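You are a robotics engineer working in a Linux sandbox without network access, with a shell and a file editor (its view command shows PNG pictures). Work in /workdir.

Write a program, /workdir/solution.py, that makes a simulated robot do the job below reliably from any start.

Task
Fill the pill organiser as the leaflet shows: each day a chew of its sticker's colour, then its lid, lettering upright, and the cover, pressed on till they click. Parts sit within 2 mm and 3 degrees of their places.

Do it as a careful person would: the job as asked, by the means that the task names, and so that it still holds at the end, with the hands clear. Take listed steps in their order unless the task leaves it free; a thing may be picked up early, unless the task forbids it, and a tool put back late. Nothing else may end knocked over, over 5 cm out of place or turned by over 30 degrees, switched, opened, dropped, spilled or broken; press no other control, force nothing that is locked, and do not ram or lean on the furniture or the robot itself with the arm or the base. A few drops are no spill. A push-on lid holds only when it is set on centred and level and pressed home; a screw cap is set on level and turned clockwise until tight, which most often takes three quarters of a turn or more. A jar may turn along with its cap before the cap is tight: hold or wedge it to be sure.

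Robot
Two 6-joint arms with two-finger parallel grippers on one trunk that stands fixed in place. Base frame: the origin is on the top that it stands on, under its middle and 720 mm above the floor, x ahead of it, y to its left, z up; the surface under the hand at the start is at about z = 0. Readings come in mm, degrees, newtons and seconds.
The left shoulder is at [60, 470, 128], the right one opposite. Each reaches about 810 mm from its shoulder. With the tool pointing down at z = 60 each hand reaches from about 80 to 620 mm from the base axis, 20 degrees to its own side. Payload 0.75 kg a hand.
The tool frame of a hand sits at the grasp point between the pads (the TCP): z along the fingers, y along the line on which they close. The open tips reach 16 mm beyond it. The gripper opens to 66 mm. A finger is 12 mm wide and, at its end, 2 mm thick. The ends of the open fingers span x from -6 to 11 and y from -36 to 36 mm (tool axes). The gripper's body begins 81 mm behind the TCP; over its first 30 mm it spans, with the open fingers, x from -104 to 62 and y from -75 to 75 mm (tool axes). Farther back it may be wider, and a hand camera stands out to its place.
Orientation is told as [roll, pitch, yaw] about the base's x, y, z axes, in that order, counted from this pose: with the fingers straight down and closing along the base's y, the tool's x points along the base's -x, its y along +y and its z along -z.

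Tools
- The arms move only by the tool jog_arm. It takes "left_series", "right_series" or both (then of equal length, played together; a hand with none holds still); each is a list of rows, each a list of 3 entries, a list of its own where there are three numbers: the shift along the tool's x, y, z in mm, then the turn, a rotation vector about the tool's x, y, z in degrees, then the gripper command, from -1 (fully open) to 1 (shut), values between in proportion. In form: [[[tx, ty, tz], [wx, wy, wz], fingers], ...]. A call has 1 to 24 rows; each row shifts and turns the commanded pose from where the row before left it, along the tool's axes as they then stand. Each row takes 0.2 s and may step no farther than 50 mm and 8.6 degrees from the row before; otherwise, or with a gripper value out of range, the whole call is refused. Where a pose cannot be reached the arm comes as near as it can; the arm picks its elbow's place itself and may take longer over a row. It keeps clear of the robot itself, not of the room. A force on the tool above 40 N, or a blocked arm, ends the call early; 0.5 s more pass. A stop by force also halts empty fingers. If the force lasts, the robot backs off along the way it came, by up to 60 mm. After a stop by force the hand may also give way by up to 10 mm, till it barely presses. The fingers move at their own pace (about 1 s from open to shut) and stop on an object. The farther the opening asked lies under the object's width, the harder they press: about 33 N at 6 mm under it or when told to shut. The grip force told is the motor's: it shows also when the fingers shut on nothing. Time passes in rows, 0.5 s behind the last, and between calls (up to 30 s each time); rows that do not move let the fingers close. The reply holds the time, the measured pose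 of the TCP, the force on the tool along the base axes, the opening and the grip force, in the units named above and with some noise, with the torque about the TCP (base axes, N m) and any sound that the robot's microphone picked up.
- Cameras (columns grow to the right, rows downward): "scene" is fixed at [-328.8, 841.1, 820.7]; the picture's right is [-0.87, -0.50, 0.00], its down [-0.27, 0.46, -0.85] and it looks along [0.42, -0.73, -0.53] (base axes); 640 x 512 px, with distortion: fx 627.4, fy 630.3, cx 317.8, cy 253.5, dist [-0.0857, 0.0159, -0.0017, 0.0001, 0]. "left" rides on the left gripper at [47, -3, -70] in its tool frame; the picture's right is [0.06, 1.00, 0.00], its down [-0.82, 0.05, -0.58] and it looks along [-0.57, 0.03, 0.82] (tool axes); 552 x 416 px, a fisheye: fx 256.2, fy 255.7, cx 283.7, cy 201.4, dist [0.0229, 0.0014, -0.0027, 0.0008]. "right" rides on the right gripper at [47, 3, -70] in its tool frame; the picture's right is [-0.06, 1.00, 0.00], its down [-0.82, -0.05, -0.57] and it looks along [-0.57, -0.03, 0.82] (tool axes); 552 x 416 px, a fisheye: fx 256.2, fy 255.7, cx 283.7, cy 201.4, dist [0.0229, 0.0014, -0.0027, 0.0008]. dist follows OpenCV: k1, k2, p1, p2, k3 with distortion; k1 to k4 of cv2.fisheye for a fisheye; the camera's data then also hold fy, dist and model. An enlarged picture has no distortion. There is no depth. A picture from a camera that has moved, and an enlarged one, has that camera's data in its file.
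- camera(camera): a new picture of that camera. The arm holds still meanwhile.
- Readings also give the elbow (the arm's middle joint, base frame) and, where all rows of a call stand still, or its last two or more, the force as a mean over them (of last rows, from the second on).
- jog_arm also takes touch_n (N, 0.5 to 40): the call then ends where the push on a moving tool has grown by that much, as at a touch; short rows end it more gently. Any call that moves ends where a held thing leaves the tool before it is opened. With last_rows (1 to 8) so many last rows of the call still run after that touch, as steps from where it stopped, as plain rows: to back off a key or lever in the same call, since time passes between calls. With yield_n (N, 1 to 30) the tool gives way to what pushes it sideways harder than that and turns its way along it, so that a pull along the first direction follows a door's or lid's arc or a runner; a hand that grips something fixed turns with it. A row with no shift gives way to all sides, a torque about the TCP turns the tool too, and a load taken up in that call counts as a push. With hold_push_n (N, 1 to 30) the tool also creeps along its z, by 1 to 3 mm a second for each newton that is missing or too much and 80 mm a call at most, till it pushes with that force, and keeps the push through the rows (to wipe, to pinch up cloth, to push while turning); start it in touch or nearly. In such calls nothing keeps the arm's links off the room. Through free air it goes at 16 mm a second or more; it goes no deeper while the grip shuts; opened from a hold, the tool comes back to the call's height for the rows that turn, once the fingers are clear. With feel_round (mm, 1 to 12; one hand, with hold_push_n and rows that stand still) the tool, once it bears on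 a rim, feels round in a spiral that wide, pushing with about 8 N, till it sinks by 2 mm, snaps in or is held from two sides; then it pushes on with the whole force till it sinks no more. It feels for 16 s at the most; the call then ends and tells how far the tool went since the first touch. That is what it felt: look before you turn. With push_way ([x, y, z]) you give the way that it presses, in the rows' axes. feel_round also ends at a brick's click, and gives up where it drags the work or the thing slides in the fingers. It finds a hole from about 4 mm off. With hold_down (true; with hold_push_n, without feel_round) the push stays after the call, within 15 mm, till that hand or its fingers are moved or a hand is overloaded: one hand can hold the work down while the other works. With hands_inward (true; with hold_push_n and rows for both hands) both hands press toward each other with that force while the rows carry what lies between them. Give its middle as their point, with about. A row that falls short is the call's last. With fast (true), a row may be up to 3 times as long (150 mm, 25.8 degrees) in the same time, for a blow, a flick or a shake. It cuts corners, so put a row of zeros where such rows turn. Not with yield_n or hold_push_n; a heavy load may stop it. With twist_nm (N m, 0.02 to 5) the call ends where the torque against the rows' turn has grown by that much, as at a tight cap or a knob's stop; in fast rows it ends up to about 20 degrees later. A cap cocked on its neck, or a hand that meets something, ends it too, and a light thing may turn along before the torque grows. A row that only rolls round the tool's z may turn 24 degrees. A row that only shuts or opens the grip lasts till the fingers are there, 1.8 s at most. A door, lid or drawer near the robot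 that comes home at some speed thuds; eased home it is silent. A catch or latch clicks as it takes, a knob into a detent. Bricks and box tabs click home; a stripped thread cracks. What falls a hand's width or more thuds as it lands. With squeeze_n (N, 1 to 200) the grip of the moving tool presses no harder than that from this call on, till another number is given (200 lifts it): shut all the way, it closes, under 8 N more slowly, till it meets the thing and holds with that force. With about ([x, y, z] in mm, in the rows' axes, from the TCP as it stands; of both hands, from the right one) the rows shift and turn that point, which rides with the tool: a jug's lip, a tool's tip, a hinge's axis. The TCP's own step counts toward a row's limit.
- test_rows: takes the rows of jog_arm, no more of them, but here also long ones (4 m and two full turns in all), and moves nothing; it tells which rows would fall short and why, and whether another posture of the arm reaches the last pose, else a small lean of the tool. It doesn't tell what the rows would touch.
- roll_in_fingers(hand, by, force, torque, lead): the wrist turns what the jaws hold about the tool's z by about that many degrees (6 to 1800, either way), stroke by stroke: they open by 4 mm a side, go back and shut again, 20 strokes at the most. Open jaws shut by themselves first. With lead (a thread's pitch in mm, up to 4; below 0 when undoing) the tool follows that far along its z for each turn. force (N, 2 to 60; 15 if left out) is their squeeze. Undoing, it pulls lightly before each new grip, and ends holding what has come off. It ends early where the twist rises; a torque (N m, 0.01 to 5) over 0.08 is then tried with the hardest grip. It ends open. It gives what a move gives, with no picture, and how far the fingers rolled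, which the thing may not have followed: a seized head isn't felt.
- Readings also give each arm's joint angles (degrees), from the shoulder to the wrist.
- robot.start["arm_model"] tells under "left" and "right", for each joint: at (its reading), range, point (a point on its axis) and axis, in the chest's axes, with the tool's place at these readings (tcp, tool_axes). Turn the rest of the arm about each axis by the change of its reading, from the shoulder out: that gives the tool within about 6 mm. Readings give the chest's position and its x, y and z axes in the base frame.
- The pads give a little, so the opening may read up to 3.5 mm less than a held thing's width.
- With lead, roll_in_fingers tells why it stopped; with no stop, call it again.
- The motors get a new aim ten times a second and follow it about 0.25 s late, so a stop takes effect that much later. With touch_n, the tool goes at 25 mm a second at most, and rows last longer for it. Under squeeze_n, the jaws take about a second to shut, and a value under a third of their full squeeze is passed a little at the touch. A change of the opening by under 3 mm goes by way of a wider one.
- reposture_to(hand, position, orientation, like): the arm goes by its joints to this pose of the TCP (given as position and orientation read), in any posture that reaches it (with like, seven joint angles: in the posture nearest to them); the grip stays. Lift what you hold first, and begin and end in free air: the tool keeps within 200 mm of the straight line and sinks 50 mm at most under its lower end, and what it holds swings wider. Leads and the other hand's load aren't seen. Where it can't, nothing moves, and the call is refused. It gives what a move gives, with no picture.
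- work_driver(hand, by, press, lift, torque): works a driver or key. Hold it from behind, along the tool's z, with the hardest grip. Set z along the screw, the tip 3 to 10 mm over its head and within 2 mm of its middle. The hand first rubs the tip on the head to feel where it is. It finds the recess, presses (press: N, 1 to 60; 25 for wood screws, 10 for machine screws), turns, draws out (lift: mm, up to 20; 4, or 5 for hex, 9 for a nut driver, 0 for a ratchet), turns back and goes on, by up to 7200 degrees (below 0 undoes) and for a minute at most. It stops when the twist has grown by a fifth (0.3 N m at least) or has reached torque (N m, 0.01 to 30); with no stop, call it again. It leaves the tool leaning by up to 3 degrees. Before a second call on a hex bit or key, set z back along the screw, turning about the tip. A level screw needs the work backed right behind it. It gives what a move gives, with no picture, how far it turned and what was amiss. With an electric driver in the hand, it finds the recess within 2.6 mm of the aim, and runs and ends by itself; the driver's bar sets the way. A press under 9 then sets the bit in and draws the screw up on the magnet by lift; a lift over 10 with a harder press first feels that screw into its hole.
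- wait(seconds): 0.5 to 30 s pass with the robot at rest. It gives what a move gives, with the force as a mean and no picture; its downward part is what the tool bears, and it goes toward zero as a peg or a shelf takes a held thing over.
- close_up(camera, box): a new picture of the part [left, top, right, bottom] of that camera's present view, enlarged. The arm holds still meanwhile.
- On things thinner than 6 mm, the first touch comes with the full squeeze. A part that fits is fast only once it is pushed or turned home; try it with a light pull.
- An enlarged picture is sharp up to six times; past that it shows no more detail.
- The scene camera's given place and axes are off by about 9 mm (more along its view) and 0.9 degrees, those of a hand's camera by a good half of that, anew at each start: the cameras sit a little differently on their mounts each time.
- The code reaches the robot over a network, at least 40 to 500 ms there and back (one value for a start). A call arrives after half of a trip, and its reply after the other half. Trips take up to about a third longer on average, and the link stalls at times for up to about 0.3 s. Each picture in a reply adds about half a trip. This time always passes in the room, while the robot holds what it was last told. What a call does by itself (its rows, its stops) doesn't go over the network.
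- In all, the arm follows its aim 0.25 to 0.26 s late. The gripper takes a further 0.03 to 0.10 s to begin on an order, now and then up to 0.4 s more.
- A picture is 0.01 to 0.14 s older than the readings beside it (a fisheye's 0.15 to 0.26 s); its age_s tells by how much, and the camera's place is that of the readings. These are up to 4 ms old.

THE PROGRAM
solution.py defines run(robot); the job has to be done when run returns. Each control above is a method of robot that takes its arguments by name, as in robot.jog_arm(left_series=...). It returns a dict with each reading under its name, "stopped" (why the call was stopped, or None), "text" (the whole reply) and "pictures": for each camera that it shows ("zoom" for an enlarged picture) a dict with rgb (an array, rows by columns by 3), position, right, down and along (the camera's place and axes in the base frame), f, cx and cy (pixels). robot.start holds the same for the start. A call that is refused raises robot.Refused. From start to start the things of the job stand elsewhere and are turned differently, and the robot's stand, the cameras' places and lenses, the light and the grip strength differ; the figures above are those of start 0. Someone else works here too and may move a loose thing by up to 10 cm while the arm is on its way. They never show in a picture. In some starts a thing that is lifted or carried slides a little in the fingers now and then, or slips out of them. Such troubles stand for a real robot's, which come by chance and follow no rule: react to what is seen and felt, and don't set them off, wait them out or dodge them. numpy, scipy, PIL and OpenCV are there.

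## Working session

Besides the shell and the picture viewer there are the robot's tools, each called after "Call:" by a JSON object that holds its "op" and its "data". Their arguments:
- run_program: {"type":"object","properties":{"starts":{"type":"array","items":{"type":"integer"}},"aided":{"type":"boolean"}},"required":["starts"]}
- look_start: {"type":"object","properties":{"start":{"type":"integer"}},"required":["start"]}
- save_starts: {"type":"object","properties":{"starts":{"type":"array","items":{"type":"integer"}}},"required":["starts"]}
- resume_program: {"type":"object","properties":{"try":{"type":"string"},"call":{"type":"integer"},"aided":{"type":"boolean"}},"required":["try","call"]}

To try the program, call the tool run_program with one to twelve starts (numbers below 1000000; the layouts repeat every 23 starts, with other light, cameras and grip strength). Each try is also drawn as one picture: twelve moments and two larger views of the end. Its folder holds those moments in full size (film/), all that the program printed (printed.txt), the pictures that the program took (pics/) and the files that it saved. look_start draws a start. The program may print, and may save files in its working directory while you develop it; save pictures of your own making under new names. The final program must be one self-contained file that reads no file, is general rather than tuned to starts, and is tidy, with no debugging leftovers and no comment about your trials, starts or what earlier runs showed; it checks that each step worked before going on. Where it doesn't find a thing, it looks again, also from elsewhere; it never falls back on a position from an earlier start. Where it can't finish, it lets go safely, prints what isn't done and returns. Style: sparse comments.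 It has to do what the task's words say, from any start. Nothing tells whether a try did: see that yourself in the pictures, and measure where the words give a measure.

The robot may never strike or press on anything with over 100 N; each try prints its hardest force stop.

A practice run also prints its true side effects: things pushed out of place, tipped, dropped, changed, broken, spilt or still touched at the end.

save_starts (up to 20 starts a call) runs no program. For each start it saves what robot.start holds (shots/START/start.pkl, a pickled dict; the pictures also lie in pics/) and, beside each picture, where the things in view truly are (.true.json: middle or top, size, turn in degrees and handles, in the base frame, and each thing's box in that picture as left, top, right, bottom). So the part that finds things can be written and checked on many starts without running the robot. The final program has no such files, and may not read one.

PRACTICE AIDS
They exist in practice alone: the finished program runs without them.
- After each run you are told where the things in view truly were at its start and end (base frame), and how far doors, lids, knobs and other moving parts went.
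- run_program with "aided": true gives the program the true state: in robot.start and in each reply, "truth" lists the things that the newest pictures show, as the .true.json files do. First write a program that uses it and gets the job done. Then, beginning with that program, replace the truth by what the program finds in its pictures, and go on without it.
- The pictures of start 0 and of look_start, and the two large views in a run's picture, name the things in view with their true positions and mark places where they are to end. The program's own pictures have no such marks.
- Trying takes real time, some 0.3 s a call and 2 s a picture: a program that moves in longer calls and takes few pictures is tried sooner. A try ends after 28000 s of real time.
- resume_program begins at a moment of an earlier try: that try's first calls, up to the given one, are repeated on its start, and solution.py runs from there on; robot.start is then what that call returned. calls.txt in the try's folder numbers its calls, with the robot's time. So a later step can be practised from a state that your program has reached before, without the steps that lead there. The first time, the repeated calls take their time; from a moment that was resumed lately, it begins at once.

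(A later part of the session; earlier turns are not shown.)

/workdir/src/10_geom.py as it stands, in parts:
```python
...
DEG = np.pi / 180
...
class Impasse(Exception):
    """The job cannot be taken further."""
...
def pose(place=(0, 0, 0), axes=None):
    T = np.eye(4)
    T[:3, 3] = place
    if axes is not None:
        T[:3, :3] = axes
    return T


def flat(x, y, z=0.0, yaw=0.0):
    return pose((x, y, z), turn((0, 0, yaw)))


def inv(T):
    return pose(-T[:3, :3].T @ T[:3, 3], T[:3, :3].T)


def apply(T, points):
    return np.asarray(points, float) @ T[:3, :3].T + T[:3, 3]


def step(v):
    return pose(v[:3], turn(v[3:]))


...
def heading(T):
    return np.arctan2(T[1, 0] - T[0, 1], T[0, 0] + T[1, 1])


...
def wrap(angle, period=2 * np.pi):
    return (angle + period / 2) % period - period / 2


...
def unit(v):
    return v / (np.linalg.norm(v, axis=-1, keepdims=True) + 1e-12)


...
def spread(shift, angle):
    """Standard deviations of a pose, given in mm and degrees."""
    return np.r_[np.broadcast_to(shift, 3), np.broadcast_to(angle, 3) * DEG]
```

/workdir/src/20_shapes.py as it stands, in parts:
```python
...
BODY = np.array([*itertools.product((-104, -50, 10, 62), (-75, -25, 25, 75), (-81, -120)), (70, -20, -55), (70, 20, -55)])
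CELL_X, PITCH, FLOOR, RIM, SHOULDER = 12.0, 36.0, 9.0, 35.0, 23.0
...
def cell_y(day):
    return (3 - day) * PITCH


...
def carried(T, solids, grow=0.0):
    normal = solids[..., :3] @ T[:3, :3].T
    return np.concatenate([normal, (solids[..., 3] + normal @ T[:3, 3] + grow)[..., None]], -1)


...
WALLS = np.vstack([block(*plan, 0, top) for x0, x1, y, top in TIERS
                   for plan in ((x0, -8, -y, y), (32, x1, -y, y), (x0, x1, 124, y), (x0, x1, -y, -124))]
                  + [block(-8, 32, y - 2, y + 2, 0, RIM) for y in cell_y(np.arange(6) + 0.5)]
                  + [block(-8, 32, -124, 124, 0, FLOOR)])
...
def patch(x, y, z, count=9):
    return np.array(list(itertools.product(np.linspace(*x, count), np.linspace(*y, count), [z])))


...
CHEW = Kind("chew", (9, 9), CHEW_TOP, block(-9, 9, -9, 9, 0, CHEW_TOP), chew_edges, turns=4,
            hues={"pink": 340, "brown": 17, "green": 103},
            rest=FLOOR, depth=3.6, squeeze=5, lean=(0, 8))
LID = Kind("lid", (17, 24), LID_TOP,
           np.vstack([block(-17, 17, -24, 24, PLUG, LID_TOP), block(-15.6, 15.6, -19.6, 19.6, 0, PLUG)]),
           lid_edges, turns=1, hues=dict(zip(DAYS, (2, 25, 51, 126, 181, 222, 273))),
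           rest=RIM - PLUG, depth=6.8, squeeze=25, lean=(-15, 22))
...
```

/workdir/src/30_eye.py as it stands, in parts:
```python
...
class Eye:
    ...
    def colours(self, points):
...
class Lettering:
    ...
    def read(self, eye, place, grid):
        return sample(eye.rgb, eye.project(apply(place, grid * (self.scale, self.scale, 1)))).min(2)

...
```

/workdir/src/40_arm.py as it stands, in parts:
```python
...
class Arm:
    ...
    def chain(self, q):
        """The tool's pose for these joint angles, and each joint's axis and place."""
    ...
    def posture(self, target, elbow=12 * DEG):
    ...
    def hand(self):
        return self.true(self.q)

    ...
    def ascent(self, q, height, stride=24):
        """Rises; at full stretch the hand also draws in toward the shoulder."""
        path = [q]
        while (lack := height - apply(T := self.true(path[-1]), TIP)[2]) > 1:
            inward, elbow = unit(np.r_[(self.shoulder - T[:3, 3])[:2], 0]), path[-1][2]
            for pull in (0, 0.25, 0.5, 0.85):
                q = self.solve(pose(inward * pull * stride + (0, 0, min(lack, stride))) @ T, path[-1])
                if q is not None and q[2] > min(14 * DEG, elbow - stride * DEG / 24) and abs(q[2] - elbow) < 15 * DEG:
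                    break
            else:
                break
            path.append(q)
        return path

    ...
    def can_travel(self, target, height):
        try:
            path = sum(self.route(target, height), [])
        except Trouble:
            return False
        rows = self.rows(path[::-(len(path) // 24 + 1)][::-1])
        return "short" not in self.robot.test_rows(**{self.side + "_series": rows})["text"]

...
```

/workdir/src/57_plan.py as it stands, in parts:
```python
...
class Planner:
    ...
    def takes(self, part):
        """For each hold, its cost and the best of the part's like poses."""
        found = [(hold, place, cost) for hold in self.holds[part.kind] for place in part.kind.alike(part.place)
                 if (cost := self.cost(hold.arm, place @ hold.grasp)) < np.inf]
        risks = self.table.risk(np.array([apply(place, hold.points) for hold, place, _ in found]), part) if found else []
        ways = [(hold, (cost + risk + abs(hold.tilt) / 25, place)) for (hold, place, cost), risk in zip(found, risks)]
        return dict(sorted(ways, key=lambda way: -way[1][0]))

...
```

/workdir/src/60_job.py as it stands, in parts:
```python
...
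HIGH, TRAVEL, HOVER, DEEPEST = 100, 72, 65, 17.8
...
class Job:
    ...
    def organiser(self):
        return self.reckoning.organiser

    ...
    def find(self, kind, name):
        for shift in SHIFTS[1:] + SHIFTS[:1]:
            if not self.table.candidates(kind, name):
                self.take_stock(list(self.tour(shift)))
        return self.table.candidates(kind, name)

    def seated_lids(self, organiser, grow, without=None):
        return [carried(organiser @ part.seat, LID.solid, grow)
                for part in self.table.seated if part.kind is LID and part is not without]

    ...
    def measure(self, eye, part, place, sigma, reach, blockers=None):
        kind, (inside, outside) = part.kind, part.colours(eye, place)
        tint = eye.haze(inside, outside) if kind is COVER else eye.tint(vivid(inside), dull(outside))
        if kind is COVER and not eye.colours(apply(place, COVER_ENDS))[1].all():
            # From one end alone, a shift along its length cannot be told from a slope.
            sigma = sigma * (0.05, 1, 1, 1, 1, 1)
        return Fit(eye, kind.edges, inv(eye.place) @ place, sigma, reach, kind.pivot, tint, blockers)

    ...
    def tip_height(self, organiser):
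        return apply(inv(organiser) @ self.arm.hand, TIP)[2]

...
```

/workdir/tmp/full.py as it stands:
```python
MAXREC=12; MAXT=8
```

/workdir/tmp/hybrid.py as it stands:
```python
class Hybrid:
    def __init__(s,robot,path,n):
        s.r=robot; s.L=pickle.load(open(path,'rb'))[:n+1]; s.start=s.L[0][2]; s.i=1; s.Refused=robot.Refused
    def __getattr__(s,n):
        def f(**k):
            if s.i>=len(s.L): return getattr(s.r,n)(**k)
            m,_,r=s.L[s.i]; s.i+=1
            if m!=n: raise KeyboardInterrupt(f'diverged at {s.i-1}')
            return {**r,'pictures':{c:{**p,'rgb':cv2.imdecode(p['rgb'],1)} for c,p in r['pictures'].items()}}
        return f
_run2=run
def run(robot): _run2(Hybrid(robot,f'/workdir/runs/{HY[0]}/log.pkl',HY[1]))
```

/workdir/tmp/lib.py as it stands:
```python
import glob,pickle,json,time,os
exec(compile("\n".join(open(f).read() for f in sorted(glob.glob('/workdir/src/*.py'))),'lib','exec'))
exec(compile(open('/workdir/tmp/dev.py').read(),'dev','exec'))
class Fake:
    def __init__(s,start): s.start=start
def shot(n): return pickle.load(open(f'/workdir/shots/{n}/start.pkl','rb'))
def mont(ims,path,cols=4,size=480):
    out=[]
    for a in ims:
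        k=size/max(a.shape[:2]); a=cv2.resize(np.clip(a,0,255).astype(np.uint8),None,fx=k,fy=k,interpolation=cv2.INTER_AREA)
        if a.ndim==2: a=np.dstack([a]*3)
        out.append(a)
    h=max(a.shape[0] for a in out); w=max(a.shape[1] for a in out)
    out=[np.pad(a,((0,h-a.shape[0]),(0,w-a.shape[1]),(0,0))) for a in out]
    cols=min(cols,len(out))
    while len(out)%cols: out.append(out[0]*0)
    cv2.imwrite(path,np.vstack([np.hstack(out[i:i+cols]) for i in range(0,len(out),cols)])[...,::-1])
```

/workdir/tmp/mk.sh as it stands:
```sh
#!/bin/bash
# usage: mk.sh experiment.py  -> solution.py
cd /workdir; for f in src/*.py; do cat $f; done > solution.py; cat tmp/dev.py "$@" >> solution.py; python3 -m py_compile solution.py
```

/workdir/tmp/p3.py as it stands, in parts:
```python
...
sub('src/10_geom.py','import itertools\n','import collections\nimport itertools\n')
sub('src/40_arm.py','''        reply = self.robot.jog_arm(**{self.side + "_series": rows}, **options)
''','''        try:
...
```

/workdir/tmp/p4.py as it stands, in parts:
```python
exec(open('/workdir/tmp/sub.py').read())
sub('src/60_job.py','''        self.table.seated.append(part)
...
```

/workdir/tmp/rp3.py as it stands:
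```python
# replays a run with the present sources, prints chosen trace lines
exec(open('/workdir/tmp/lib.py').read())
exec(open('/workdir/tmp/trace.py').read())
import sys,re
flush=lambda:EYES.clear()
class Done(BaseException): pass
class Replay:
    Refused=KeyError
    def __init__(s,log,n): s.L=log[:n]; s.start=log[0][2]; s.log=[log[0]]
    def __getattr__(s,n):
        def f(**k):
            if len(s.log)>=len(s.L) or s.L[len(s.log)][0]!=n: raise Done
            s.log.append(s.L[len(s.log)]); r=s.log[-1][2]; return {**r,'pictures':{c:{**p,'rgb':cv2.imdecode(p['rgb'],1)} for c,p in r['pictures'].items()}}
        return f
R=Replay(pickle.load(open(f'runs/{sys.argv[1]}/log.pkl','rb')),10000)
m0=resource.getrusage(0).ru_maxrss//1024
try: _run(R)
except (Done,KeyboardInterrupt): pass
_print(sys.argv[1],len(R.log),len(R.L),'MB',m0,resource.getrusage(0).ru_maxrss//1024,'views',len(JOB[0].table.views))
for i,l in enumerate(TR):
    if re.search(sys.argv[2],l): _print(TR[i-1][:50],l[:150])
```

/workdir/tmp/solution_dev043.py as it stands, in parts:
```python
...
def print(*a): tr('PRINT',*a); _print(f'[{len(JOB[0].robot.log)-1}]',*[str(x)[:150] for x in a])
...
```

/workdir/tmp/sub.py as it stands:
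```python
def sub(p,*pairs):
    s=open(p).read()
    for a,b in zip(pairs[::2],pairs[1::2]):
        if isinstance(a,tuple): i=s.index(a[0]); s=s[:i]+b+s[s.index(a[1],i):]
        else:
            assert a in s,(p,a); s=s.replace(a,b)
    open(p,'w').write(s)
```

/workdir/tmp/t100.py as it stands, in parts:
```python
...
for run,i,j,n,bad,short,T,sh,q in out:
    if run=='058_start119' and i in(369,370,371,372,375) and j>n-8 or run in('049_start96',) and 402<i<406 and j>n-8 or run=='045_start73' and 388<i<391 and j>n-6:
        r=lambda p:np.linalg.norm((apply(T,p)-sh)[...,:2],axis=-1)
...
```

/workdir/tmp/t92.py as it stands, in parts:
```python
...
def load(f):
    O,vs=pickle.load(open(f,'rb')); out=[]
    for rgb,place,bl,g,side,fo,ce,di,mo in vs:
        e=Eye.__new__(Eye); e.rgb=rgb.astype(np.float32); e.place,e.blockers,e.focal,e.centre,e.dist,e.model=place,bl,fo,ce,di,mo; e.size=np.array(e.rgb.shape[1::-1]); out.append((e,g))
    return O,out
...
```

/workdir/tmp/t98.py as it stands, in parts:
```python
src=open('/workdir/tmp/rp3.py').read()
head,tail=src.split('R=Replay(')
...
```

View /workdir/tmp/a.png

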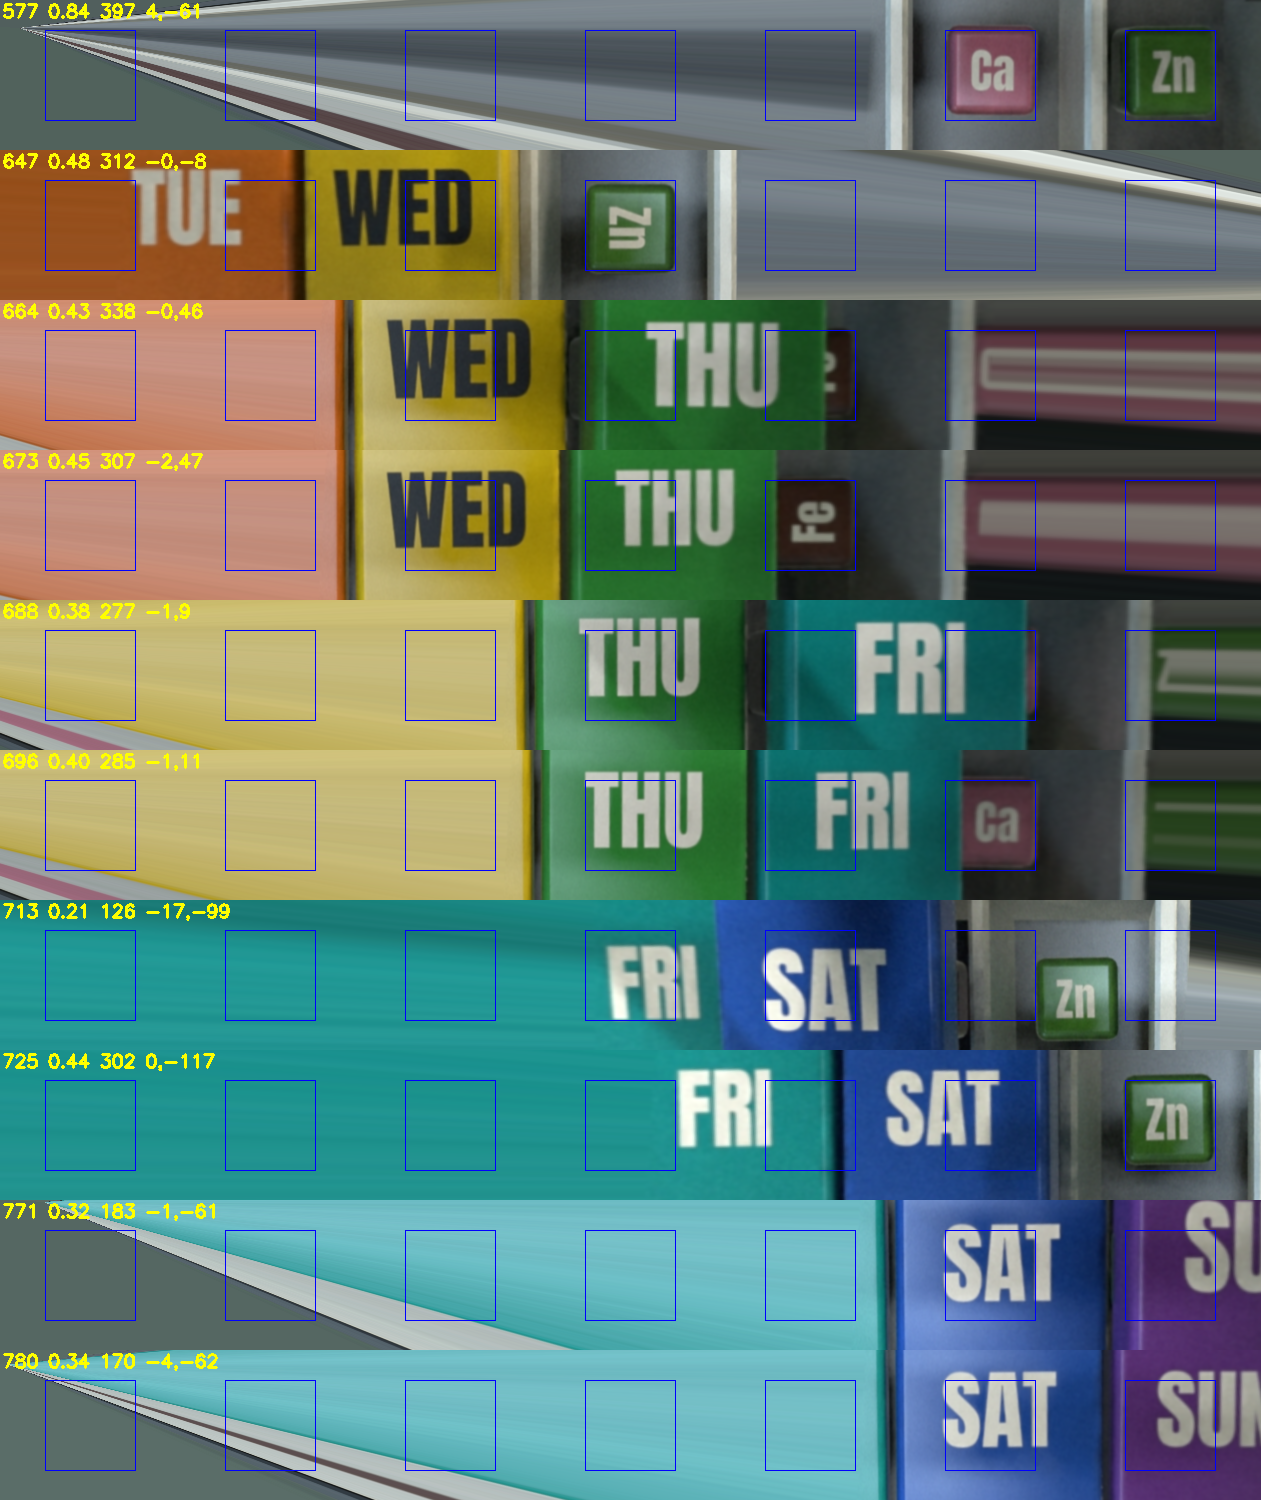

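```bash
cd /workdir && cat > tmp/t104.py <<'E'
src=open('/workdir/tmp/rp3.py').read()
head,tail=src.split('R=Replay(')
exec(head)
if sys.argv[1][:3]=='056': detail=lambda a:a
REC=[]; LAST={}
def outline_of(job,eye,organiser,part,seat):
    seen=inv(eye.place)@organiser; place=organiser@seat
    rgb,ok=eye.colours(apply(place,patch((-11,11),(-11,11),14,5)))
    if ok.mean()<0.9: return None
    bl=[eye.blockers,carried(seen,WALLS[:-1],0.3),*job.seated_lids(seen,2.5,None)]
    if job.held: bl.append(carried(inv(eye.place)@job.arm.hand@job.held.grip,job.held.kind.solid,2))
    n=len(TR)
    try: f=job.measure(eye,part,place,spread((2,2,0.05),(0.2,0.2,3)),3.5,np.vstack(bl))
    except Trouble: return None
    del TR[n:]
    off=inv(flat(*seat[:3,3]))@inv(organiser)@eye.place@f.pose
    return (*apply(off,CHEW.pivot)[:2],wrap(heading(off)/DEG,90),f.share,f.count,*(inv(organiser@flat(*seat[:3,3]))@eye.place)[:3,3])
def true_seat(seat): d=round(3-seat[1,3]/PITCH); return d,flat(CELL_X,cell_y(d),FLOOR,heading(seat))
_so=Job.sight_organiser
def so(s,eye,*a,**k):
    r=_so(s,eye,*a,**k); LAST['eye']=eye
    if r is not None and not eye.model:
        for p in s.table.seated:
            if p.kind is CHEW and (LID,p.day) in s.steps:
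                d,seat=true_seat(p.seat); m=outline_of(s,eye,r,p,seat)
                if m: REC.append(('later',d,eye.n,sum(q.kind is LID for q in s.table.seated),m))
    return r
Job.sight_organiser=so
_in=Job.inspect
def ins(s,part,seat):
    r=_in(s,part,seat)
    if part.kind is CHEW and s.tip_height(r[0])>40:
        d,ts=true_seat(seat); off=inv(flat(*ts[:3,3]))@seat@r[1]
        REC.append(('own',d,LAST['eye'].n,part.name,(*off[:2,3],wrap(heading(off)/DEG,90)),outline_of(s,LAST['eye'],r[0],part,ts)))
    return r
Job.inspect=ins
_sc=Job.cover_there
def ct(s,p): raise Done
Job.cover_there=ct
sys.argv.append('XXXX')
exec('R=Replay('+tail)
pickle.dump(REC,open(f'tmp/rec_{sys.argv[1]}.pkl','wb'))
E
(for s in 101 103 105 107 109; do OMP_NUM_THREADS=1 python3 tmp/t104.py 056_start$s; done > tmp/o1.txt 2>&1 &) ; for s in 102 104 106 108 110; do OMP_NUM_THREADS=1 timeout 280 python3 tmp/t104.py 056_start$s; done > tmp/o2.txt 2>&1 & sleep 200; cat tmp/o1.txt tmp/o2.txt
```

```text
056_start101 623 661 MB 149 902 views 30
056_start103 656 698 MB 159 868 views 29
[374] Trying again: the Tuesday lid is not where it was
056_start102 523 561 MB 137 992 views 29
```

```bash
cd /workdir && cat > tmp/t105.py <<'E'
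import pickle,glob,sys,numpy as np
rows=[]
for f in sorted(glob.glob('tmp/rec_*.pkl')):
    R=pickle.load(open(f,'rb')); print(f[8:-4])
    for d in range(7):
        own=[r for r in R if r[0]=='own' and r[1]==d][-1]
        lat=[r for r in R if r[0]=='later' and r[1]==d and r[2]>own[2] and r[4][3]>0.75 and np.hypot(*r[4][5:7])<0.3*r[4][7]]
        a=np.array([r[4][:3] for r in lat if r[3]==0]); b=[r for r in lat if r[3]>0]
        g=lambda v:' '.join(f'{x:5.2f}' for x in v)
        o=own[5]
        print(' ',d,own[3][:2],'prog',g(own[4]),'| outl',g(o[:4]) if o else '-'*23,f'cam {o[5]:4.0f}{o[6]:4.0f}' if o else '','| top',len(a),g(np.median(a,0)) if len(a) else '','| lids',*[f'{r[3]}:'+g(r[4][:3]) for r in b[-1:]])
E
sleep 270; cat tmp/o1.txt tmp/o2.txt; python3 tmp/t105.py
```

```text
056_start101 623 661 MB 149 902 views 30
056_start103 656 698 MB 159 868 views 29
056_start105 699 746 MB 151 795 views 30
056_start107 734 774 MB 161 796 views 30
056_start109 605 645 MB 145 925 views 30
[374] Trying again: the Tuesday lid is not where it was
056_start102 523 561 MB 137 992 views 29
[240] Trying again: the pink chew has shifted in the fingers
[649] Trying again: the Wednesday lid is not where it was
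056_start104 917 946 MB 190 1030 views 71
056_start106 724 765 MB 155 771 views 30
[526] Trying again: the Friday lid lies the other way round
056_start108 616 651 MB 144 916 views 32
056_start110 606 641 MB 156 918 views 31
056_start101
  0 pi prog  0.08  0.74 -0.17 | outl -0.38  0.85 -0.12  0.63 cam    4 -42 | top 0  | lids
  1 br prog -0.25  0.62 -0.03 | outl -0.37  0.64  2.34  0.82 cam    3 -42 | top 1  0.11  0.15  0.06 | lids 1: 0.00  0.13 -0.03
  2 pi prog  0.09 -0.38  0.21 | outl -0.22 -0.35  0.43  0.69 cam   -2 -42 | top 0  | lids
  3 gr prog -0.41  0.27 -0.10 | outl -0.50  0.54  0.12  0.69 cam   -2 -40 | top 0  | lids 3:-0.47  0.39  0.06
  4 br prog  0.43 -0.17 -0.14 | outl  0.61 -0.05 -2.33  0.76 cam   -3 -28 | top 0  | lids
  5 pi prog -0.62  0.29 -0.26 | outl -0.83  0.41 -0.43  0.75 cam   -1 -41 | top 1 -0.82  0.07 -0.52 | lids 4:-0.87  0.24 -0.05
  6 gr prog -0.19  0.49  0.37 | outl -0.38  0.16 -0.27  0.85 cam    1  42 | top 0  | lids
056_start102
  0 pi prog  0.42 -0.30  0.16 | outl -0.02 -0.17  1.49  0.64 cam    8 -37 | top 6  0.48 -0.66  1.62 | lids
  1 br prog -0.13 -0.69  0.10 | outl -0.44 -0.67 -0.12  0.74 cam   -6  36 | top 8 -0.22 -0.61  0.65 | lids
  2 pi prog -0.12  0.45  0.29 | outl -0.09  0.36  0.37  0.79 cam   -9  35 | top 0  | lids
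  3 gr prog -0.00 -0.58 -0.02 | outl -0.32 -0.24  0.10  0.81 cam   -1 -48 | top 0  | lids 3:-0.26 -0.39 -0.31
  4 br prog  0.69 -0.35 -0.91 | outl  0.33 -0.27 -2.24  0.61 cam    4 -28 | top 0  | lids 4: 0.77 -0.20 -1.46
  5 pi prog  0.01 -0.67 -0.44 | outl -0.17 -0.76 -0.22  0.88 cam   -2 -31 | top 7  0.01 -0.92 -0.30 | lids 5:-0.08 -0.97 -0.40
  6 gr prog -0.01  0.05 -0.08 | outl -0.30  0.02 -0.35  0.67 cam   -1  32 | top 0  | lids
056_start103
  0 pi prog -0.19 -0.01  0.11 | outl -0.21  0.07 -0.70  0.68 cam    2 -42 | top 0  | lids
  1 br prog -0.09 -0.83  0.17 | outl -0.18 -0.87  0.28  0.53 cam    2 -45 | top 1  0.24 -0.73 -0.08 | lids 1: 0.05 -0.71  0.13
  2 pi prog  0.17  0.18 -0.54 | outl -0.02  0.21 -1.12  0.67 cam    1 -29 | top 0  | lids
  3 gr prog  0.02  0.11  0.02 | outl -0.17  0.33  0.73  0.73 cam   -5 -30 | top 0  | lids
  4 br prog -0.36 -0.36  0.25 | outl -0.73 -0.56  0.47  0.63 cam   -3 -46 | top 0  | lids 4:-0.49 -0.30  0.16
  5 pi prog  0.29 -0.04 -0.28 | outl  0.12  0.03  0.12  0.87 cam   -2 -45 | top 11  0.39 -0.52 -0.44 | lids 5: 0.76  0.08 -0.66
  6 gr prog -0.24 -0.43 -0.81 | outl -0.27 -0.74 -1.28  0.61 cam    0  47 | top 0  | lids 6: 0.04  0.07 -1.53
056_start104
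  0 pi prog -0.87  0.86  0.83 | outl -0.61  0.92  0.44  0.77 cam    6 -40 | top 2 -0.83  0.48  0.95 | lids
  1 br prog  0.30 -0.14 -0.43 | outl  0.17 -0.07 -0.23  0.76 cam   -7  42 | top 0  | lids
  2 pi prog -0.32  0.03 -0.94 | outl -0.55  0.18 -0.65  0.86 cam   -2 -50 | top 0  | lids 2:-0.23 -0.32 -1.33
  3 gr prog -0.42 -0.71 -0.56 | outl -0.59 -0.22 -0.01  0.86 cam   -2 -45 | top 0  | lids
  4 br prog -0.28  0.05  0.49 | outl -0.62 -0.64  0.36  0.71 cam   -2 -45 | top 0  | lids
  5 pi prog  0.46  0.11 -0.64 | outl  0.70  0.24 -1.10  0.69 cam   -1 -43 | top 12  0.46 -0.34 -0.58 | lids
  6 gr prog  0.06 -0.11 -0.18 | outl -0.12 -0.02 -0.07  0.42 cam    2  45 | top 0  | lids
056_start105
  0 pi prog -0.33 -0.32  0.05 | outl -0.71 -0.14  0.03  0.68 cam    6 -39 | top 0  | lids
  1 br prog -0.19  0.13  0.74 | outl -0.56  0.29  1.19  0.78 cam    8 -40 | top 1 -0.37 -0.41  0.68 | lids 1:-0.23 -0.49  0.55
  2 pi prog  0.36  0.75  0.00 | outl -0.01  0.82  0.55  0.83 cam    4 -42 | top 0  | lids 1:-0.00  0.28 -0.33
  3 gr prog -0.05  0.13 -0.58 | outl -0.39  0.34 -0.86  0.91 cam    5 -29 | top 0  | lids
  4 br prog -0.33 -0.10 -0.61 | outl -0.50  0.11  0.61  0.92 cam    0 -40 | top 0  | lids
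  5 pi prog -0.54  0.41  0.99 | outl -0.52  0.44  1.41  0.92 cam   -1 -41 | top 4 -0.60  0.11 -0.09 | lids 5:-0.73  0.27  0.99
  6 gr prog -0.01  0.08 -0.29 | outl -0.27  0.13  0.51  1.00 cam  -12  31 | top 0  | lids
056_start106
  0 pi prog -0.50  0.59  0.28 | outl -0.76  0.68  1.97  0.91 cam   10 -41 | top 0  | lids
  1 br prog  0.16 -0.10  0.18 | outl  0.26 -0.47 -1.39  0.64 cam   10 -45 | top 1  0.37  0.04 -0.41 | lids 1: 0.39 -0.58 -0.61
  2 pi prog -0.11  0.17 -0.11 | outl -0.07  0.20  0.03  0.97 cam   -1 -46 | top 0  | lids 2:-0.32 -0.20 -0.16
  3 gr prog -0.54 -0.07 -0.08 | outl -0.55  0.11  0.38  0.92 cam   -3 -47 | top 0  | lids 3:-0.68 -0.23  0.09
  4 br prog -0.30 -0.70 -0.20 | outl -0.30 -0.98  0.39  0.84 cam   -3 -43 | top 0  | lids 4: 0.06 -0.84 -0.26
  5 pi prog  0.07  0.16  0.17 | outl -0.09  0.13  0.46  0.87 cam   -4 -30 | top 5 -0.14 -0.36 -0.82 | lids
  6 gr prog -0.04 -0.22  0.19 | outl  0.07 -0.44  1.20  0.90 cam   -2  46 | top 0  | lids
056_start107
  0 pi prog  0.60 -0.18 -1.03 | outl  0.36 -0.18  0.82  0.65 cam    5 -43 | top 0  | lids
  1 br prog -0.22 -0.13 -0.07 | outl  0.02 -0.29  0.74  0.73 cam    7 -48 | top 0  | lids
  2 pi prog -0.38  0.25 -0.72 | outl -0.06  0.38  0.07  0.78 cam   -3 -51 | top 0  | lids 2:-0.14  0.44  0.11
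  3 gr prog -0.58  1.08  0.38 | outl -0.37  0.66 -0.82  0.67 cam    4 -41 | top 0  | lids
  4 br prog -0.27 -0.32  0.18 | outl -0.63 -0.65  0.07  0.73 cam   -3 -56 | top 0  | lids
  5 pi prog  0.31 -0.15 -0.62 | outl  0.23 -0.58 -0.15  0.99 cam   -4 -53 | top 6  0.48 -0.82 -0.76 | lids
  6 gr prog  0.47  0.06 -0.14 | outl  0.59  0.34  0.39  0.50 cam    4  51 | top 0  | lids
056_start108
  0 pi prog -0.23  0.19 -0.13 | outl -0.48  0.31 -0.22  0.72 cam    6 -39 | top 0  | lids
  1 br prog  0.51 -0.12  0.01 | outl  0.07 -0.49 -0.03  0.61 cam    7 -38 | top 0  | lids
  2 pi prog  0.09  0.55  1.23 | outl -0.18  0.52 -0.42  0.59 cam    8 -27 | top 0  | lids
  3 gr prog -0.48 -0.17  0.66 | outl -0.72 -0.34  0.93  0.69 cam   -1 -45 | top 0  | lids
  4 br prog -0.64 -0.47  0.83 | outl -0.86 -0.64  1.23  0.69 cam   -0 -43 | top 0  | lids
  5 pi prog -0.53  0.07  0.76 | outl -0.79  0.41  0.49  0.82 cam   -1 -40 | top 6 -0.57 -0.14  0.25 | lids
  6 gr prog  0.24 -0.89  0.64 | outl  0.11 -0.44  0.54  0.43 cam    0  42 | top 0  | lids
056_start109
  0 pi prog -0.36  0.34 -0.42 | outl -0.22  0.80 -0.73  0.69 cam    4 -48 | top 0  | lids
  1 br prog -0.23  0.31 -0.22 | outl -0.52  0.16 -0.01  0.72 cam    4 -49 | top 1 -0.22  0.17  0.07 | lids 1:-0.25  0.46  0.38
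  2 pi prog -0.26  0.12 -0.45 | outl -0.31  0.27 -0.57  0.73 cam    3 -47 | top 0  | lids 2:-0.57 -0.03 -0.15
  3 gr prog -0.65  0.36  0.09 | outl -0.81  0.64  0.37  0.90 cam    4 -45 | top 0  | lids 2:-0.72  0.19  0.15
  4 br prog  0.09  0.19 -0.17 | outl -0.07  0.67 -0.20  0.88 cam    6 -45 | top 0  | lids 4: 0.16  0.36 -0.35
  5 pi prog  0.07  1.19 -0.44 | outl -0.28  1.29 -0.53  0.86 cam    4 -42 | top 9  0.19  0.70 -0.33 | lids
  6 gr prog -0.05 -0.06 -0.49 | outl  0.03 -0.19 -1.26  0.50 cam   -5  47 | top 0  | lids
056_start110
  0 pi prog -0.44  0.54  0.43 | outl -0.81  0.66  1.21  0.70 cam    6 -39 | top 0  | lids
  1 br prog -0.02  0.01  0.63 | outl -0.43 -0.16  0.04  0.58 cam    8 -29 | top 1 -0.05  0.26 -0.48 | lids 1: 0.07  0.11  0.57
  2 pi prog -0.40  0.30  0.98 | outl -0.56  0.45  0.59  0.71 cam   -2 -48 | top 0  | lids 2:-0.28  0.18  0.13
  3 gr prog -0.32  0.43 -0.60 | outl -0.41  0.67 -0.37  0.77 cam   -5 -44 | top 0  | lids
  4 br prog  0.33  0.33  0.12 | outl -0.02  0.01  0.63  0.75 cam   -6 -49 | top 0  | lids
  5 pi prog  0.03  0.55  0.30 | outl -0.07  0.84  0.03  0.98 cam   -7 -47 | top 5  0.11  0.01 -0.36 | lids 4: 0.34  0.56  0.10
  6 gr prog  0.10 -0.14 -0.05 | outl -0.32  0.04 -0.41  0.50 cam    3  48 | top 0  | lids 6:-0.12  0.11 -0.55
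```

```bash
cd /workdir && python3 - <<'E'
exec(open('tmp/sub.py').read())
sub('src/40_arm.py',
'''"""Rises; at full stretch the hand also draws in toward the shoulder."""''','''"""Rises; at full stretch the hand also draws in toward the shoulder, and close to the shoulder it draws out."""''',
'''            for pull in (0, 0.25, 0.5, 0.85):
''','''            cramped = np.linalg.norm((self.shoulder - apply(T, (0, 0, -70)))[:2]) < 200
            for pull in (-0.6,) * int(cramped) + (0, 0.25, 0.5, 0.85):
''')
E
cat > tmp/e1.py <<'E'
HY=('058_start119',368)
_att0=Job.attempt; DID=[]
def attempt(s,kind,day):
    if kind is LID and day==1 and not DID:
        DID.append(1); part=s.find(LID,'Tuesday')[0]; arm=s.arms[0]; P=part.place
        inward=unit(np.r_[(arm.shoulder-P[:3,3])[:2],0])
        for d,yaw in ((8,0),(16,0),(24,0),(0,20),(0,-25),(8,-25),(8,65)):
            part.place=pose(inward*d)@P@flat(0,0,0,yaw*DEG)
            ways=sorted(s.planner.takes(part).items(),key=lambda w:w[1][0])
            res=[]
            for hold,(c,pl) in ways[:2]:
                ok=arm.can_travel(pl@hold.grasp,TRAVEL); res.append((bool(hold.across),round(hold.tilt),round(c,1),ok,'' if ok else s.robot.log[-1][2]['text'][28:100]))
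                if ok: break
            print(d,yaw,*res)
        part.place=P
    if kind is LID and day==2: raise Impasse('enough')
    return _att0(s,kind,day)
Job.attempt=attempt
E
tmp/mk.sh tmp/trace.py tmp/full.py tmp/e1.py tmp/hybrid.py
```

```text
(no output)
```

Call:
{"op": "resume_program", "data": {"try": "058_start119", "call": 368}}

```text
start 119: the program ran to its end; ended at 873 s after 72 calls; force stops 0; side effects: none; picture: runs/060_start119/film.png
truly, at the start (base frame, mm): calcium chew middle [514.0, -114.0, 7.0], turned 87.0 degrees; iron chew middle [329.0, 243.0, 7.0], turned 84.0 degrees; calcium chew middle [133.0, 218.0, 7.0], turned 46.0 degrees; zinc chew middle [98.0, 8.0, 7.0], turned 39.0 degrees; iron chew middle [516.0, 91.0, 7.0], turned 157.0 degrees; calcium chew middle [362.0, 113.0, 7.0], turned -111.0 degrees; zinc chew middle [373.0, 232.0, 7.0], turned 35.0 degrees; monday lid middle [313.0, -416.0, 8.0], turned 71.0 degrees; tuesday lid middle [57.0, -342.0, 8.0], turned -156.0 degrees; wednesday lid middle [464.0, -286.0, 8.0], turned 86.0 degrees; thursday lid middle [427.0, -473.0, 8.0], turned 118.0 degrees; friday lid middle [210.0, -48.0, 8.0], turned -156.0 degrees; saturday lid middle [345.0, -299.0, 8.0], turned -173.0 degrees; sunday lid middle [191.0, -310.0, 8.0], turned -132.0 degrees; organiser cover middle [435.0, -68.0, 13.0], turned -84.0 degrees; pill organiser middle [318.0, -90.0, 20.0], turned -90.0 degrees
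truly, at the end (base frame, mm): calcium chew middle [331.0, -161.0, 16.0], turned 0.0 degrees; iron chew middle [331.0, -18.0, 16.0], turned 90.0 degrees; calcium chew middle [331.0, -53.0, 16.0], turned 90.0 degrees; zinc chew middle [330.0, -90.0, 16.0], turned 90.0 degrees; iron chew middle [331.0, -126.0, 16.0], turned 0.0 degrees; calcium chew middle [330.0, 19.0, 16.0], turned -90.0 degrees; zinc chew middle [331.0, -197.0, 16.0], turned -90.0 degrees; monday lid middle [331.0, 19.0, 37.0], turned -90.0 degrees; tuesday lid middle [57.0, -342.0, 8.0], turned -156.0 degrees; wednesday lid middle [464.0, -286.0, 8.0], turned 86.0 degrees; thursday lid middle [427.0, -473.0, 8.0], turned 118.0 degrees; friday lid middle [210.0, -48.0, 8.0], turned -156.0 degrees; saturday lid middle [345.0, -299.0, 8.0], turned -173.0 degrees; sunday lid middle [191.0, -310.0, 8.0], turned -132.0 degrees; organiser cover middle [435.0, -68.0, 13.0], turned -84.0 degrees; price ticket middle [230.0, 392.0, 29.0], turned -90.0 degrees
[370] 8 0 (True, 37, np.float64(11.0), False, " row 21 (row 21: the arm would meet the robot's body; short by 23.0 mm a") (True, -37, np.float64(16.0), False, " row 18 (row 18: the arm would meet the robot's body; short by 26.0 mm a")
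[372] 16 0 (True, 37, np.float64(15.3), False, " row 12, 13, 14, 15, 16 (row 12: the arm would meet the robot's body; sh") (True, -37, np.float64(19.8), False, " row 18 (row 18: the arm would meet the robot's body; short by 43.0 mm a")
[374] 24 0 (True, 37, np.float64(19.3), False, " row 20, 21 (row 20: the arm would meet the robot's body; short by 28.0 ") (True, 30, np.float64(26.8), False, " row 18, 19, 20 (row 18: the arm would meet the robot's body; short by 1")
[375] 0 20 (False, 37, np.float64(6.8), True, '')
[376] 0 -25 (True, 37, np.float64(5.1), True, '')
[377] 8 -25 (True, 37, np.float64(7.8), True, '')
[378] 8 65 (False, 37, np.float64(5.4), True, '')
[438] Stopped: too many tries at one step have failed
[440] Not done: Tuesday's lid; Wednesday's lid; Thursday's lid; Friday's lid; Saturday's lid; Sunday's lid; the cover
i0:0.2/0.1 c0:0.4/0.2 i1:0.6/0.3 c1:0.8/0.5 i2:0.3/0.3 c2:0.2/0.1 i3:0.7/0.4 c3:1.0/0.4 i4:0.6/0.1 c4:0.8/0.1 i5:1.0/0.4 i5:0.2/0.5 c5:0.4/0.6 i6:0.4/0.1 c6:0.7/0.4 left 7 calls 441 clock 872.5 real 484 MB 435
```

```bash
cd /workdir; cat > tmp/t106.py <<'E'
exec(open('/workdir/tmp/lib.py').read())
import re,sys
L=pickle.load(open(f'runs/{sys.argv[1]}/log.pkl','rb')); arms={s:Arm(Fake(L[0][2]),s) for s in ('left','right')}; last=L[0][2]
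for i,(n,k,r) in enumerate(L):
    if 'left_position' in r: last=r
    if n=='test_rows' and i in map(int,sys.argv[2:]):
        side='left' if 'left_series' in k else 'right'; a=arms[side]; a.read(last); T=a.chain(a.q)[0]
        print(i,r['text'][:260])
        for j,row in enumerate(k[side+'_series']):
            T=T@step(np.r_[row[0],np.radians(row[1])]); q=a.posture(T,0)
            rr=lambda p:np.linalg.norm((apply(T,p)-a.shoulder)[...,:2],axis=-1)
            if j>len(k[side+'_series'])-6: print('  ',j+1,'z',int(T[2,3]),'r',int(rr((0,0,0))),'r70',int(rr((0,0,-70))),'body',int(rr(BODY).min()),None if q is None else np.degrees(q).round(),np.round(np.linalg.norm(row[0])))
E
grep "PLAN Tue" runs/060_start119/trace.txt | head -4 | cut -c1-120; python3 tmp/t106.py 060_start119 369 371 375 377 378 379 380 381
```

```text
[378] PLAN Tuesday lid right (np.True_, 37) [  63.4 -348.4 -153.4] -> [120. -20.   0.   0.]
[379] PLAN Tuesday lid right (np.True_, 30) [  63.4 -348.4 -153.4] -> [120. -20.   0.  45.]
[380] PLAN Tuesday lid right (np.True_, -37) [  63.4 -348.4 -153.4] -> [120. -20.   0.   0.]
[381] PLAN Tuesday lid right (np.False_, 37) [  63.4 -348.4 -153.4] -> [120. -20.   0.  90.]
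369 right hand would fall short: row 21 (row 21: the arm would meet the robot's body; short by 23.0 mm and 0.0 degrees; no clear posture reaches the last pose from here)
   17 z 85 r 172 r70 215 body 149 [101.   1. 128.  -8.  90. -14.] 20.0
   18 z 86 r 152 r70 195 body 129 [102.  -3. 132.  -7.  90. -13.] 20.0
   19 z 70 r 152 r70 195 body 129 [102.  -0. 133.  -7.  86. -12.] 16.0
   20 z 46 r 138 r70 181 body 115 [103.   1. 138.  -7.  80. -11.] 28.0
   21 z 22 r 123 r70 166 body 100 [103.   4. 142.  -7.  74. -10.] 28.0
371 right hand would fall short: row 12, 13, 14, 15, 16 (row 12: the arm would meet the robot's body; short by 19.0 mm and 2.0 degrees; no clear posture reaches the last pose from here)
   19 z 86 r 175 r70 218 body 152 [103.   1. 127.  -7.  91. -12.] 18.0
   20 z 86 r 159 r70 202 body 136 [102.  -2. 131.  -7.  90. -13.] 18.0
   21 z 70 r 144 r70 187 body 121 [102.  -2. 135.  -7.  86. -12.] 21.0
   22 z 46 r 130 r70 173 body 107 [103.   0. 139.  -7.  80. -11.] 28.0
   23 z 22 r 115 r70 158 body 92 [104.   3. 144.  -7.  74.  -9.] 28.0
375 every row is in reach
   15 z 86 r 176 r70 215 body 150 [ 66.   0. 129.  13.  90.  14.] 18.0
   16 z 86 r 160 r70 198 body 134 [ 67.  -3. 133.  13.  89.  14.] 18.0
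   17 z 70 r 160 r70 198 body 133 [ 67.  -0. 134.  13.  86.  13.] 16.0
   18 z 46 r 145 r70 184 body 119 [ 66.   1. 138.  13.  80.  12.] 28.0
   19 z 22 r 131 r70 169 body 105 [ 65.   4. 142.  13.  73.  10.] 28.0
377 every row is in reach
   15 z 86 r 175 r70 220 body 158 [ 89.   2. 126.  -0.  92.  -3.] 20.0
   16 z 86 r 155 r70 201 body 138 [ 89.  -1. 131.  -0.  91.  -3.] 20.0
   17 z 70 r 155 r70 200 body 138 [ 89.   1. 132.  -0.  88.  -3.] 16.0
   18 z 46 r 140 r70 186 body 123 [ 89.   3. 136.   0.  81.  -3.] 28.0
   19 z 22 r 126 r70 171 body 109 [ 89.   5. 140.   0.  75.  -3.] 28.0
378 every row is in reach
   15 z 86 r 175 r70 220 body 158 [ 89.   2. 126.  -0.  92.  -3.] 20.0
   16 z 86 r 155 r70 201 body 138 [ 89.  -1. 131.  -0.  91.  -3.] 20.0
   17 z 70 r 155 r70 200 body 138 [ 89.   1. 132.  -0.  88.  -3.] 16.0
   18 z 46 r 140 r70 186 body 123 [ 89.   3. 136.   0.  81.  -3.] 28.0
   19 z 22 r 126 r70 171 body 109 [ 89.   5. 140.   0.  75.  -3.] 28.0
379 right hand would fall short: row 11, 12, 13, 14, 15 (row 11: the arm would meet the robot's body; short by 10.0 mm and 1.0 degrees; another posture of the arm reaches the last pose)
   18 z 85 r 176 r70 219 body 153 [103.   1. 127.  -7.  91. -12.] 18.0
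   19 z 85 r 160 r70 203 body 137 [101.  -1. 131.  -8.  90. -13.] 18.0
   20 z 70 r 160 r70 203 body 137 [101.   1. 132.  -8.  87. -13.] 16.0
   21 z 46 r 146 r70 189 body 123 [102.   3. 136.  -7.  81. -11.] 28.0
   22 z 22 r 131 r70 174 body 108 [103.   5. 140.  -7.  74. -10.] 28.0
380 right hand would fall short: row 19 (row 19: the arm would meet the robot's body; short by 22.0 mm and 0.0 degrees; no clear posture reaches the last pose from here)
   15 z 86 r 187 r70 222 body 154 [ 98.  -2. 128.  -8.  86. -16.] 20.0
   16 z 86 r 167 r70 202 body 134 [ 99.  -6. 132.  -7.  86. -16.] 20.0
   17 z 70 r 152 r70 188 body 119 [100.  -6. 136.  -7.  82. -15.] 21.0
   18 z 46 r 138 r70 174 body 105 [100.  -4. 141.  -7.  76. -13.] 28.0
   19 z 23 r 123 r70 159 body 90 [101.  -2. 145.  -7.  70. -12.] 28.0
381 right hand would fall short: row 18 (row 18: the arm would meet the robot's body; short by 3.0 mm and 0.0 degrees; no clear posture reaches the last pose from here; it does with the tool turned by [-5.0, 11.0, -9.0] degrees about the base axes)
   14 z 89 r 247 r70 288 body 192 [ 97.  11. 112.  -9.  94. 156.] 26.0
   15 z 90 r 214 r70 256 body 167 [ 99.   7. 119.  -9.  93. 164.] 33.0
   16 z 90 r 174 r70 217 body 130 [100.   0. 128.  -8.  91. 166.] 40.0
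   17 z 75 r 154 r70 197 body 112 [101.  -1. 133.  -8.  87. 167.] 25.0
   18 z 27 r 125 r70 168 body 87 [102.   3. 141.  -7.  75. 169.] 56.0
```

```bash
cd /workdir && sed -i "s/if j>len(k\[side+'_series'\])-6: print('  ',j+1,/if j>len(k[side+'_series'])-16: print('  ',j+1,T[:2,3].round(),apply(T,(0,0,-200)).round(),/" tmp/t106.py && python3 tmp/t106.py 060_start119 379; python3 tmp/t106.py 058_start119 369;  python3 tmp/t106.py 049_start96 403 | head -9; python3 - <<'E'
import pickle,numpy as np
L=pickle.load(open('runs/060_start119/log.pkl','rb')); m=L[0][2]['arm_model']['right']; print(m['range'],m['point'])
E
```

```text
379 right hand would fall short: row 11, 12, 13, 14, 15 (row 11: the arm would meet the robot's body; short by 10.0 mm and 1.0 degrees; another posture of the arm reaches the last pose)
   8 [114. -72.] [123. -10. 274.] z 84 r 401 r70 423 body 348 [ 82.  25.  84.   0.  89. -22.] 32.0
   9 [ 91. -94.] [ 95. -21. 271.] z 84 r 376 r70 402 body 329 [ 86.  23.  89.  -1.  90. -20.] 32.0
   10 [  71. -118.] [ 68. -35. 267.] z 85 r 352 r70 381 body 309 [ 89.  21.  93.  -1.  91. -19.] 31.0
   11 [  54. -142.] [ 43. -50. 263.] z 85 r 327 r70 359 body 288 [ 92.  18.  98.  -2.  92. -17.] 30.0
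   12 [  40. -168.] [ 20. -68. 258.] z 85 r 302 r70 337 body 267 [ 96.  16. 102.  -3.  92. -15.] 29.0
   13 [  28. -195.] [ -1. -87. 252.] z 85 r 276 r70 315 body 246 [ 99.  14. 107.  -3.  93. -14.] 29.0
   14 [  20. -222.] [ -20. -108.  246.] z 85 r 251 r70 292 body 225 [102.  12. 111.  -4.  94. -12.] 28.0
   15 [  15. -249.] [ -36. -130.  239.] z 85 r 225 r70 269 body 204 [106.  10. 116.  -5.  94. -10.] 27.0
   16 [  25. -264.] [ -26. -146.  239.] z 85 r 209 r70 253 body 187 [105.   7. 120.  -5.  93. -11.] 18.0
   17 [  35. -279.] [ -16. -161.  239.] z 85 r 192 r70 236 body 170 [104.   4. 124.  -6.  92. -12.] 18.0
   18 [  44. -294.] [  -6. -176.  239.] z 85 r 176 r70 219 body 153 [103.   1. 127.  -7.  91. -12.] 18.0
   19 [  54. -309.] [   3. -191.  239.] z 85 r 160 r70 203 body 137 [101.  -1. 131.  -8.  90. -13.] 18.0
   20 [  54. -309.] [   3. -191.  223.] z 70 r 160 r70 203 body 137 [101.   1. 132.  -8.  87. -13.] 16.0
   21 [  54. -324.] [   3. -206.  199.] z 46 r 146 r70 189 body 123 [102.   3. 136.  -7.  81. -11.] 28.0
   22 [  55. -338.] [   4. -220.  175.] z 22 r 131 r70 174 body 108 [103.   5. 140.  -7.  74. -10.] 28.0
369 right hand would fall short: row 19 (row 19: the arm would meet the robot's body; short by 6.0 mm and 0.0 degrees; another posture of the arm reaches the last pose)
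   8 [134. -87.] [137. -19. 272.] z 84 r 390 r70 413 body 336 [ 80.  24.  87.  -2.  89. -24.] 31.0
   9 [ 114. -109.] [111. -31. 268.] z 84 r 364 r70 391 body 317 [ 83.  22.  91.  -4.  90. -23.] 30.0
   10 [  97. -133.] [ 86. -45. 264.] z 84 r 338 r70 368 body 297 [ 86.  19.  96.  -5.  91. -21.] 30.0
   11 [  82. -159.] [ 63. -61. 258.] z 84 r 312 r70 345 body 275 [ 90.  17. 101.  -6.  92. -20.] 29.0
   12 [  71. -185.] [ 42. -79. 252.] z 85 r 285 r70 322 body 253 [ 93.  14. 106.  -7.  92. -19.] 29.0
   13 [  62. -211.] [ 23. -99. 246.] z 85 r 258 r70 298 body 231 [ 96.  12. 111.  -8.  93. -17.] 28.0
   14 [  56. -238.] [   5. -120.  238.] z 85 r 232 r70 274 body 208 [ 99.  10. 116.  -9.  93. -16.] 27.0
   15 [  56. -258.] [   5. -140.  239.] z 85 r 212 r70 254 body 188 [ 99.   7. 120.  -9.  92. -15.] 20.0
   16 [  56. -278.] [   5. -160.  239.] z 85 r 192 r70 234 body 168 [100.   4. 124.  -8.  91. -15.] 20.0
   17 [  55. -298.] [   5. -180.  239.] z 85 r 172 r70 214 body 148 [101.   0. 128.  -8.  90. -14.] 20.0
   18 [  55. -318.] [   5. -200.  239.] z 86 r 152 r70 194 body 129 [102.  -3. 132.  -7.  90. -13.] 20.0
   19 [  55. -338.] [   4. -220.  239.] z 86 r 132 r70 174 body 109 [103.  -6. 136.  -7.  89. -12.] 20.0
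   20 [  55. -338.] [   4. -220.  224.] z 70 r 132 r70 174 body 109 [103.  -4. 138.  -7.  86. -12.] 16.0
   21 [  55. -338.] [   4. -220.  200.] z 46 r 131 r70 174 body 108 [103.   0. 139.  -7.  80. -11.] 24.0
   22 [  55. -338.] [   4. -220.  175.] z 22 r 131 r70 174 body 108 [103.   5. 140.  -7.  74. -10.] 24.0
403 right hand would fall short: row 6, 7, 8, 9, 10, 11, 12 (row 6: the arm would meet the robot's body; short by 31.0 mm and 4.0 degrees; another posture of the arm reaches the last pose)
   1 [297.   7.] [311.  -2. 280.] z 80 r 532 r70 532 body 441 [ 62.  39.  60.   5.  81. -32.] 36.0
   2 [230.  -6.] [248.   6. 281.] z 81 r 493 r70 500 body 414 [ 68.  34.  68.   4.  83. -29.] 69.0
   3 [168. -30.] [187.   4. 280.] z 83 r 452 r70 466 body 385 [ 75.  30.  75.   3.  86. -25.] 66.0
   4 [114. -64.] [128.  -8. 276.] z 84 r 409 r70 429 body 355 [ 82.  26.  83.   2.  88. -21.] 64.0
   5 [  69. -105.] [ 74. -29. 271.] z 86 r 364 r70 391 body 318 [ 88.  21.  91.   1.  90. -18.] 61.0
   6 [  34. -152.] [ 25. -58. 263.] z 86 r 318 r70 352 body 280 [ 95.  17.  99.  -0.  92. -14.] 58.0
   7 [  11. -202.] [-16. -94. 253.] z 87 r 272 r70 311 body 242 [101.  13. 108.  -1.  93. -10.] 56.0
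   8 [  -2. -254.] [ -49. -135.  241.] z 87 r 224 r70 269 body 204 [108.   9. 116.  -2.  94.  -7.] 53.0
[[-175.0, 175.0], [-104.0, 70.0], [0.0, 0.0], [2.0, 178.0], [-175.0, 175.0], [-105.0, 126.0], [-175.0, 175.0]] [[60.0, -470.0, -48.0], [60.0, -470.0, 0.0], [60.0, -470.0, 0.0], [114.0, -450.2, 300.4], [301.4, -381.5, 313.0], [395.1, -347.1, 319.3], [393.7, -347.7, 214.6]]
```

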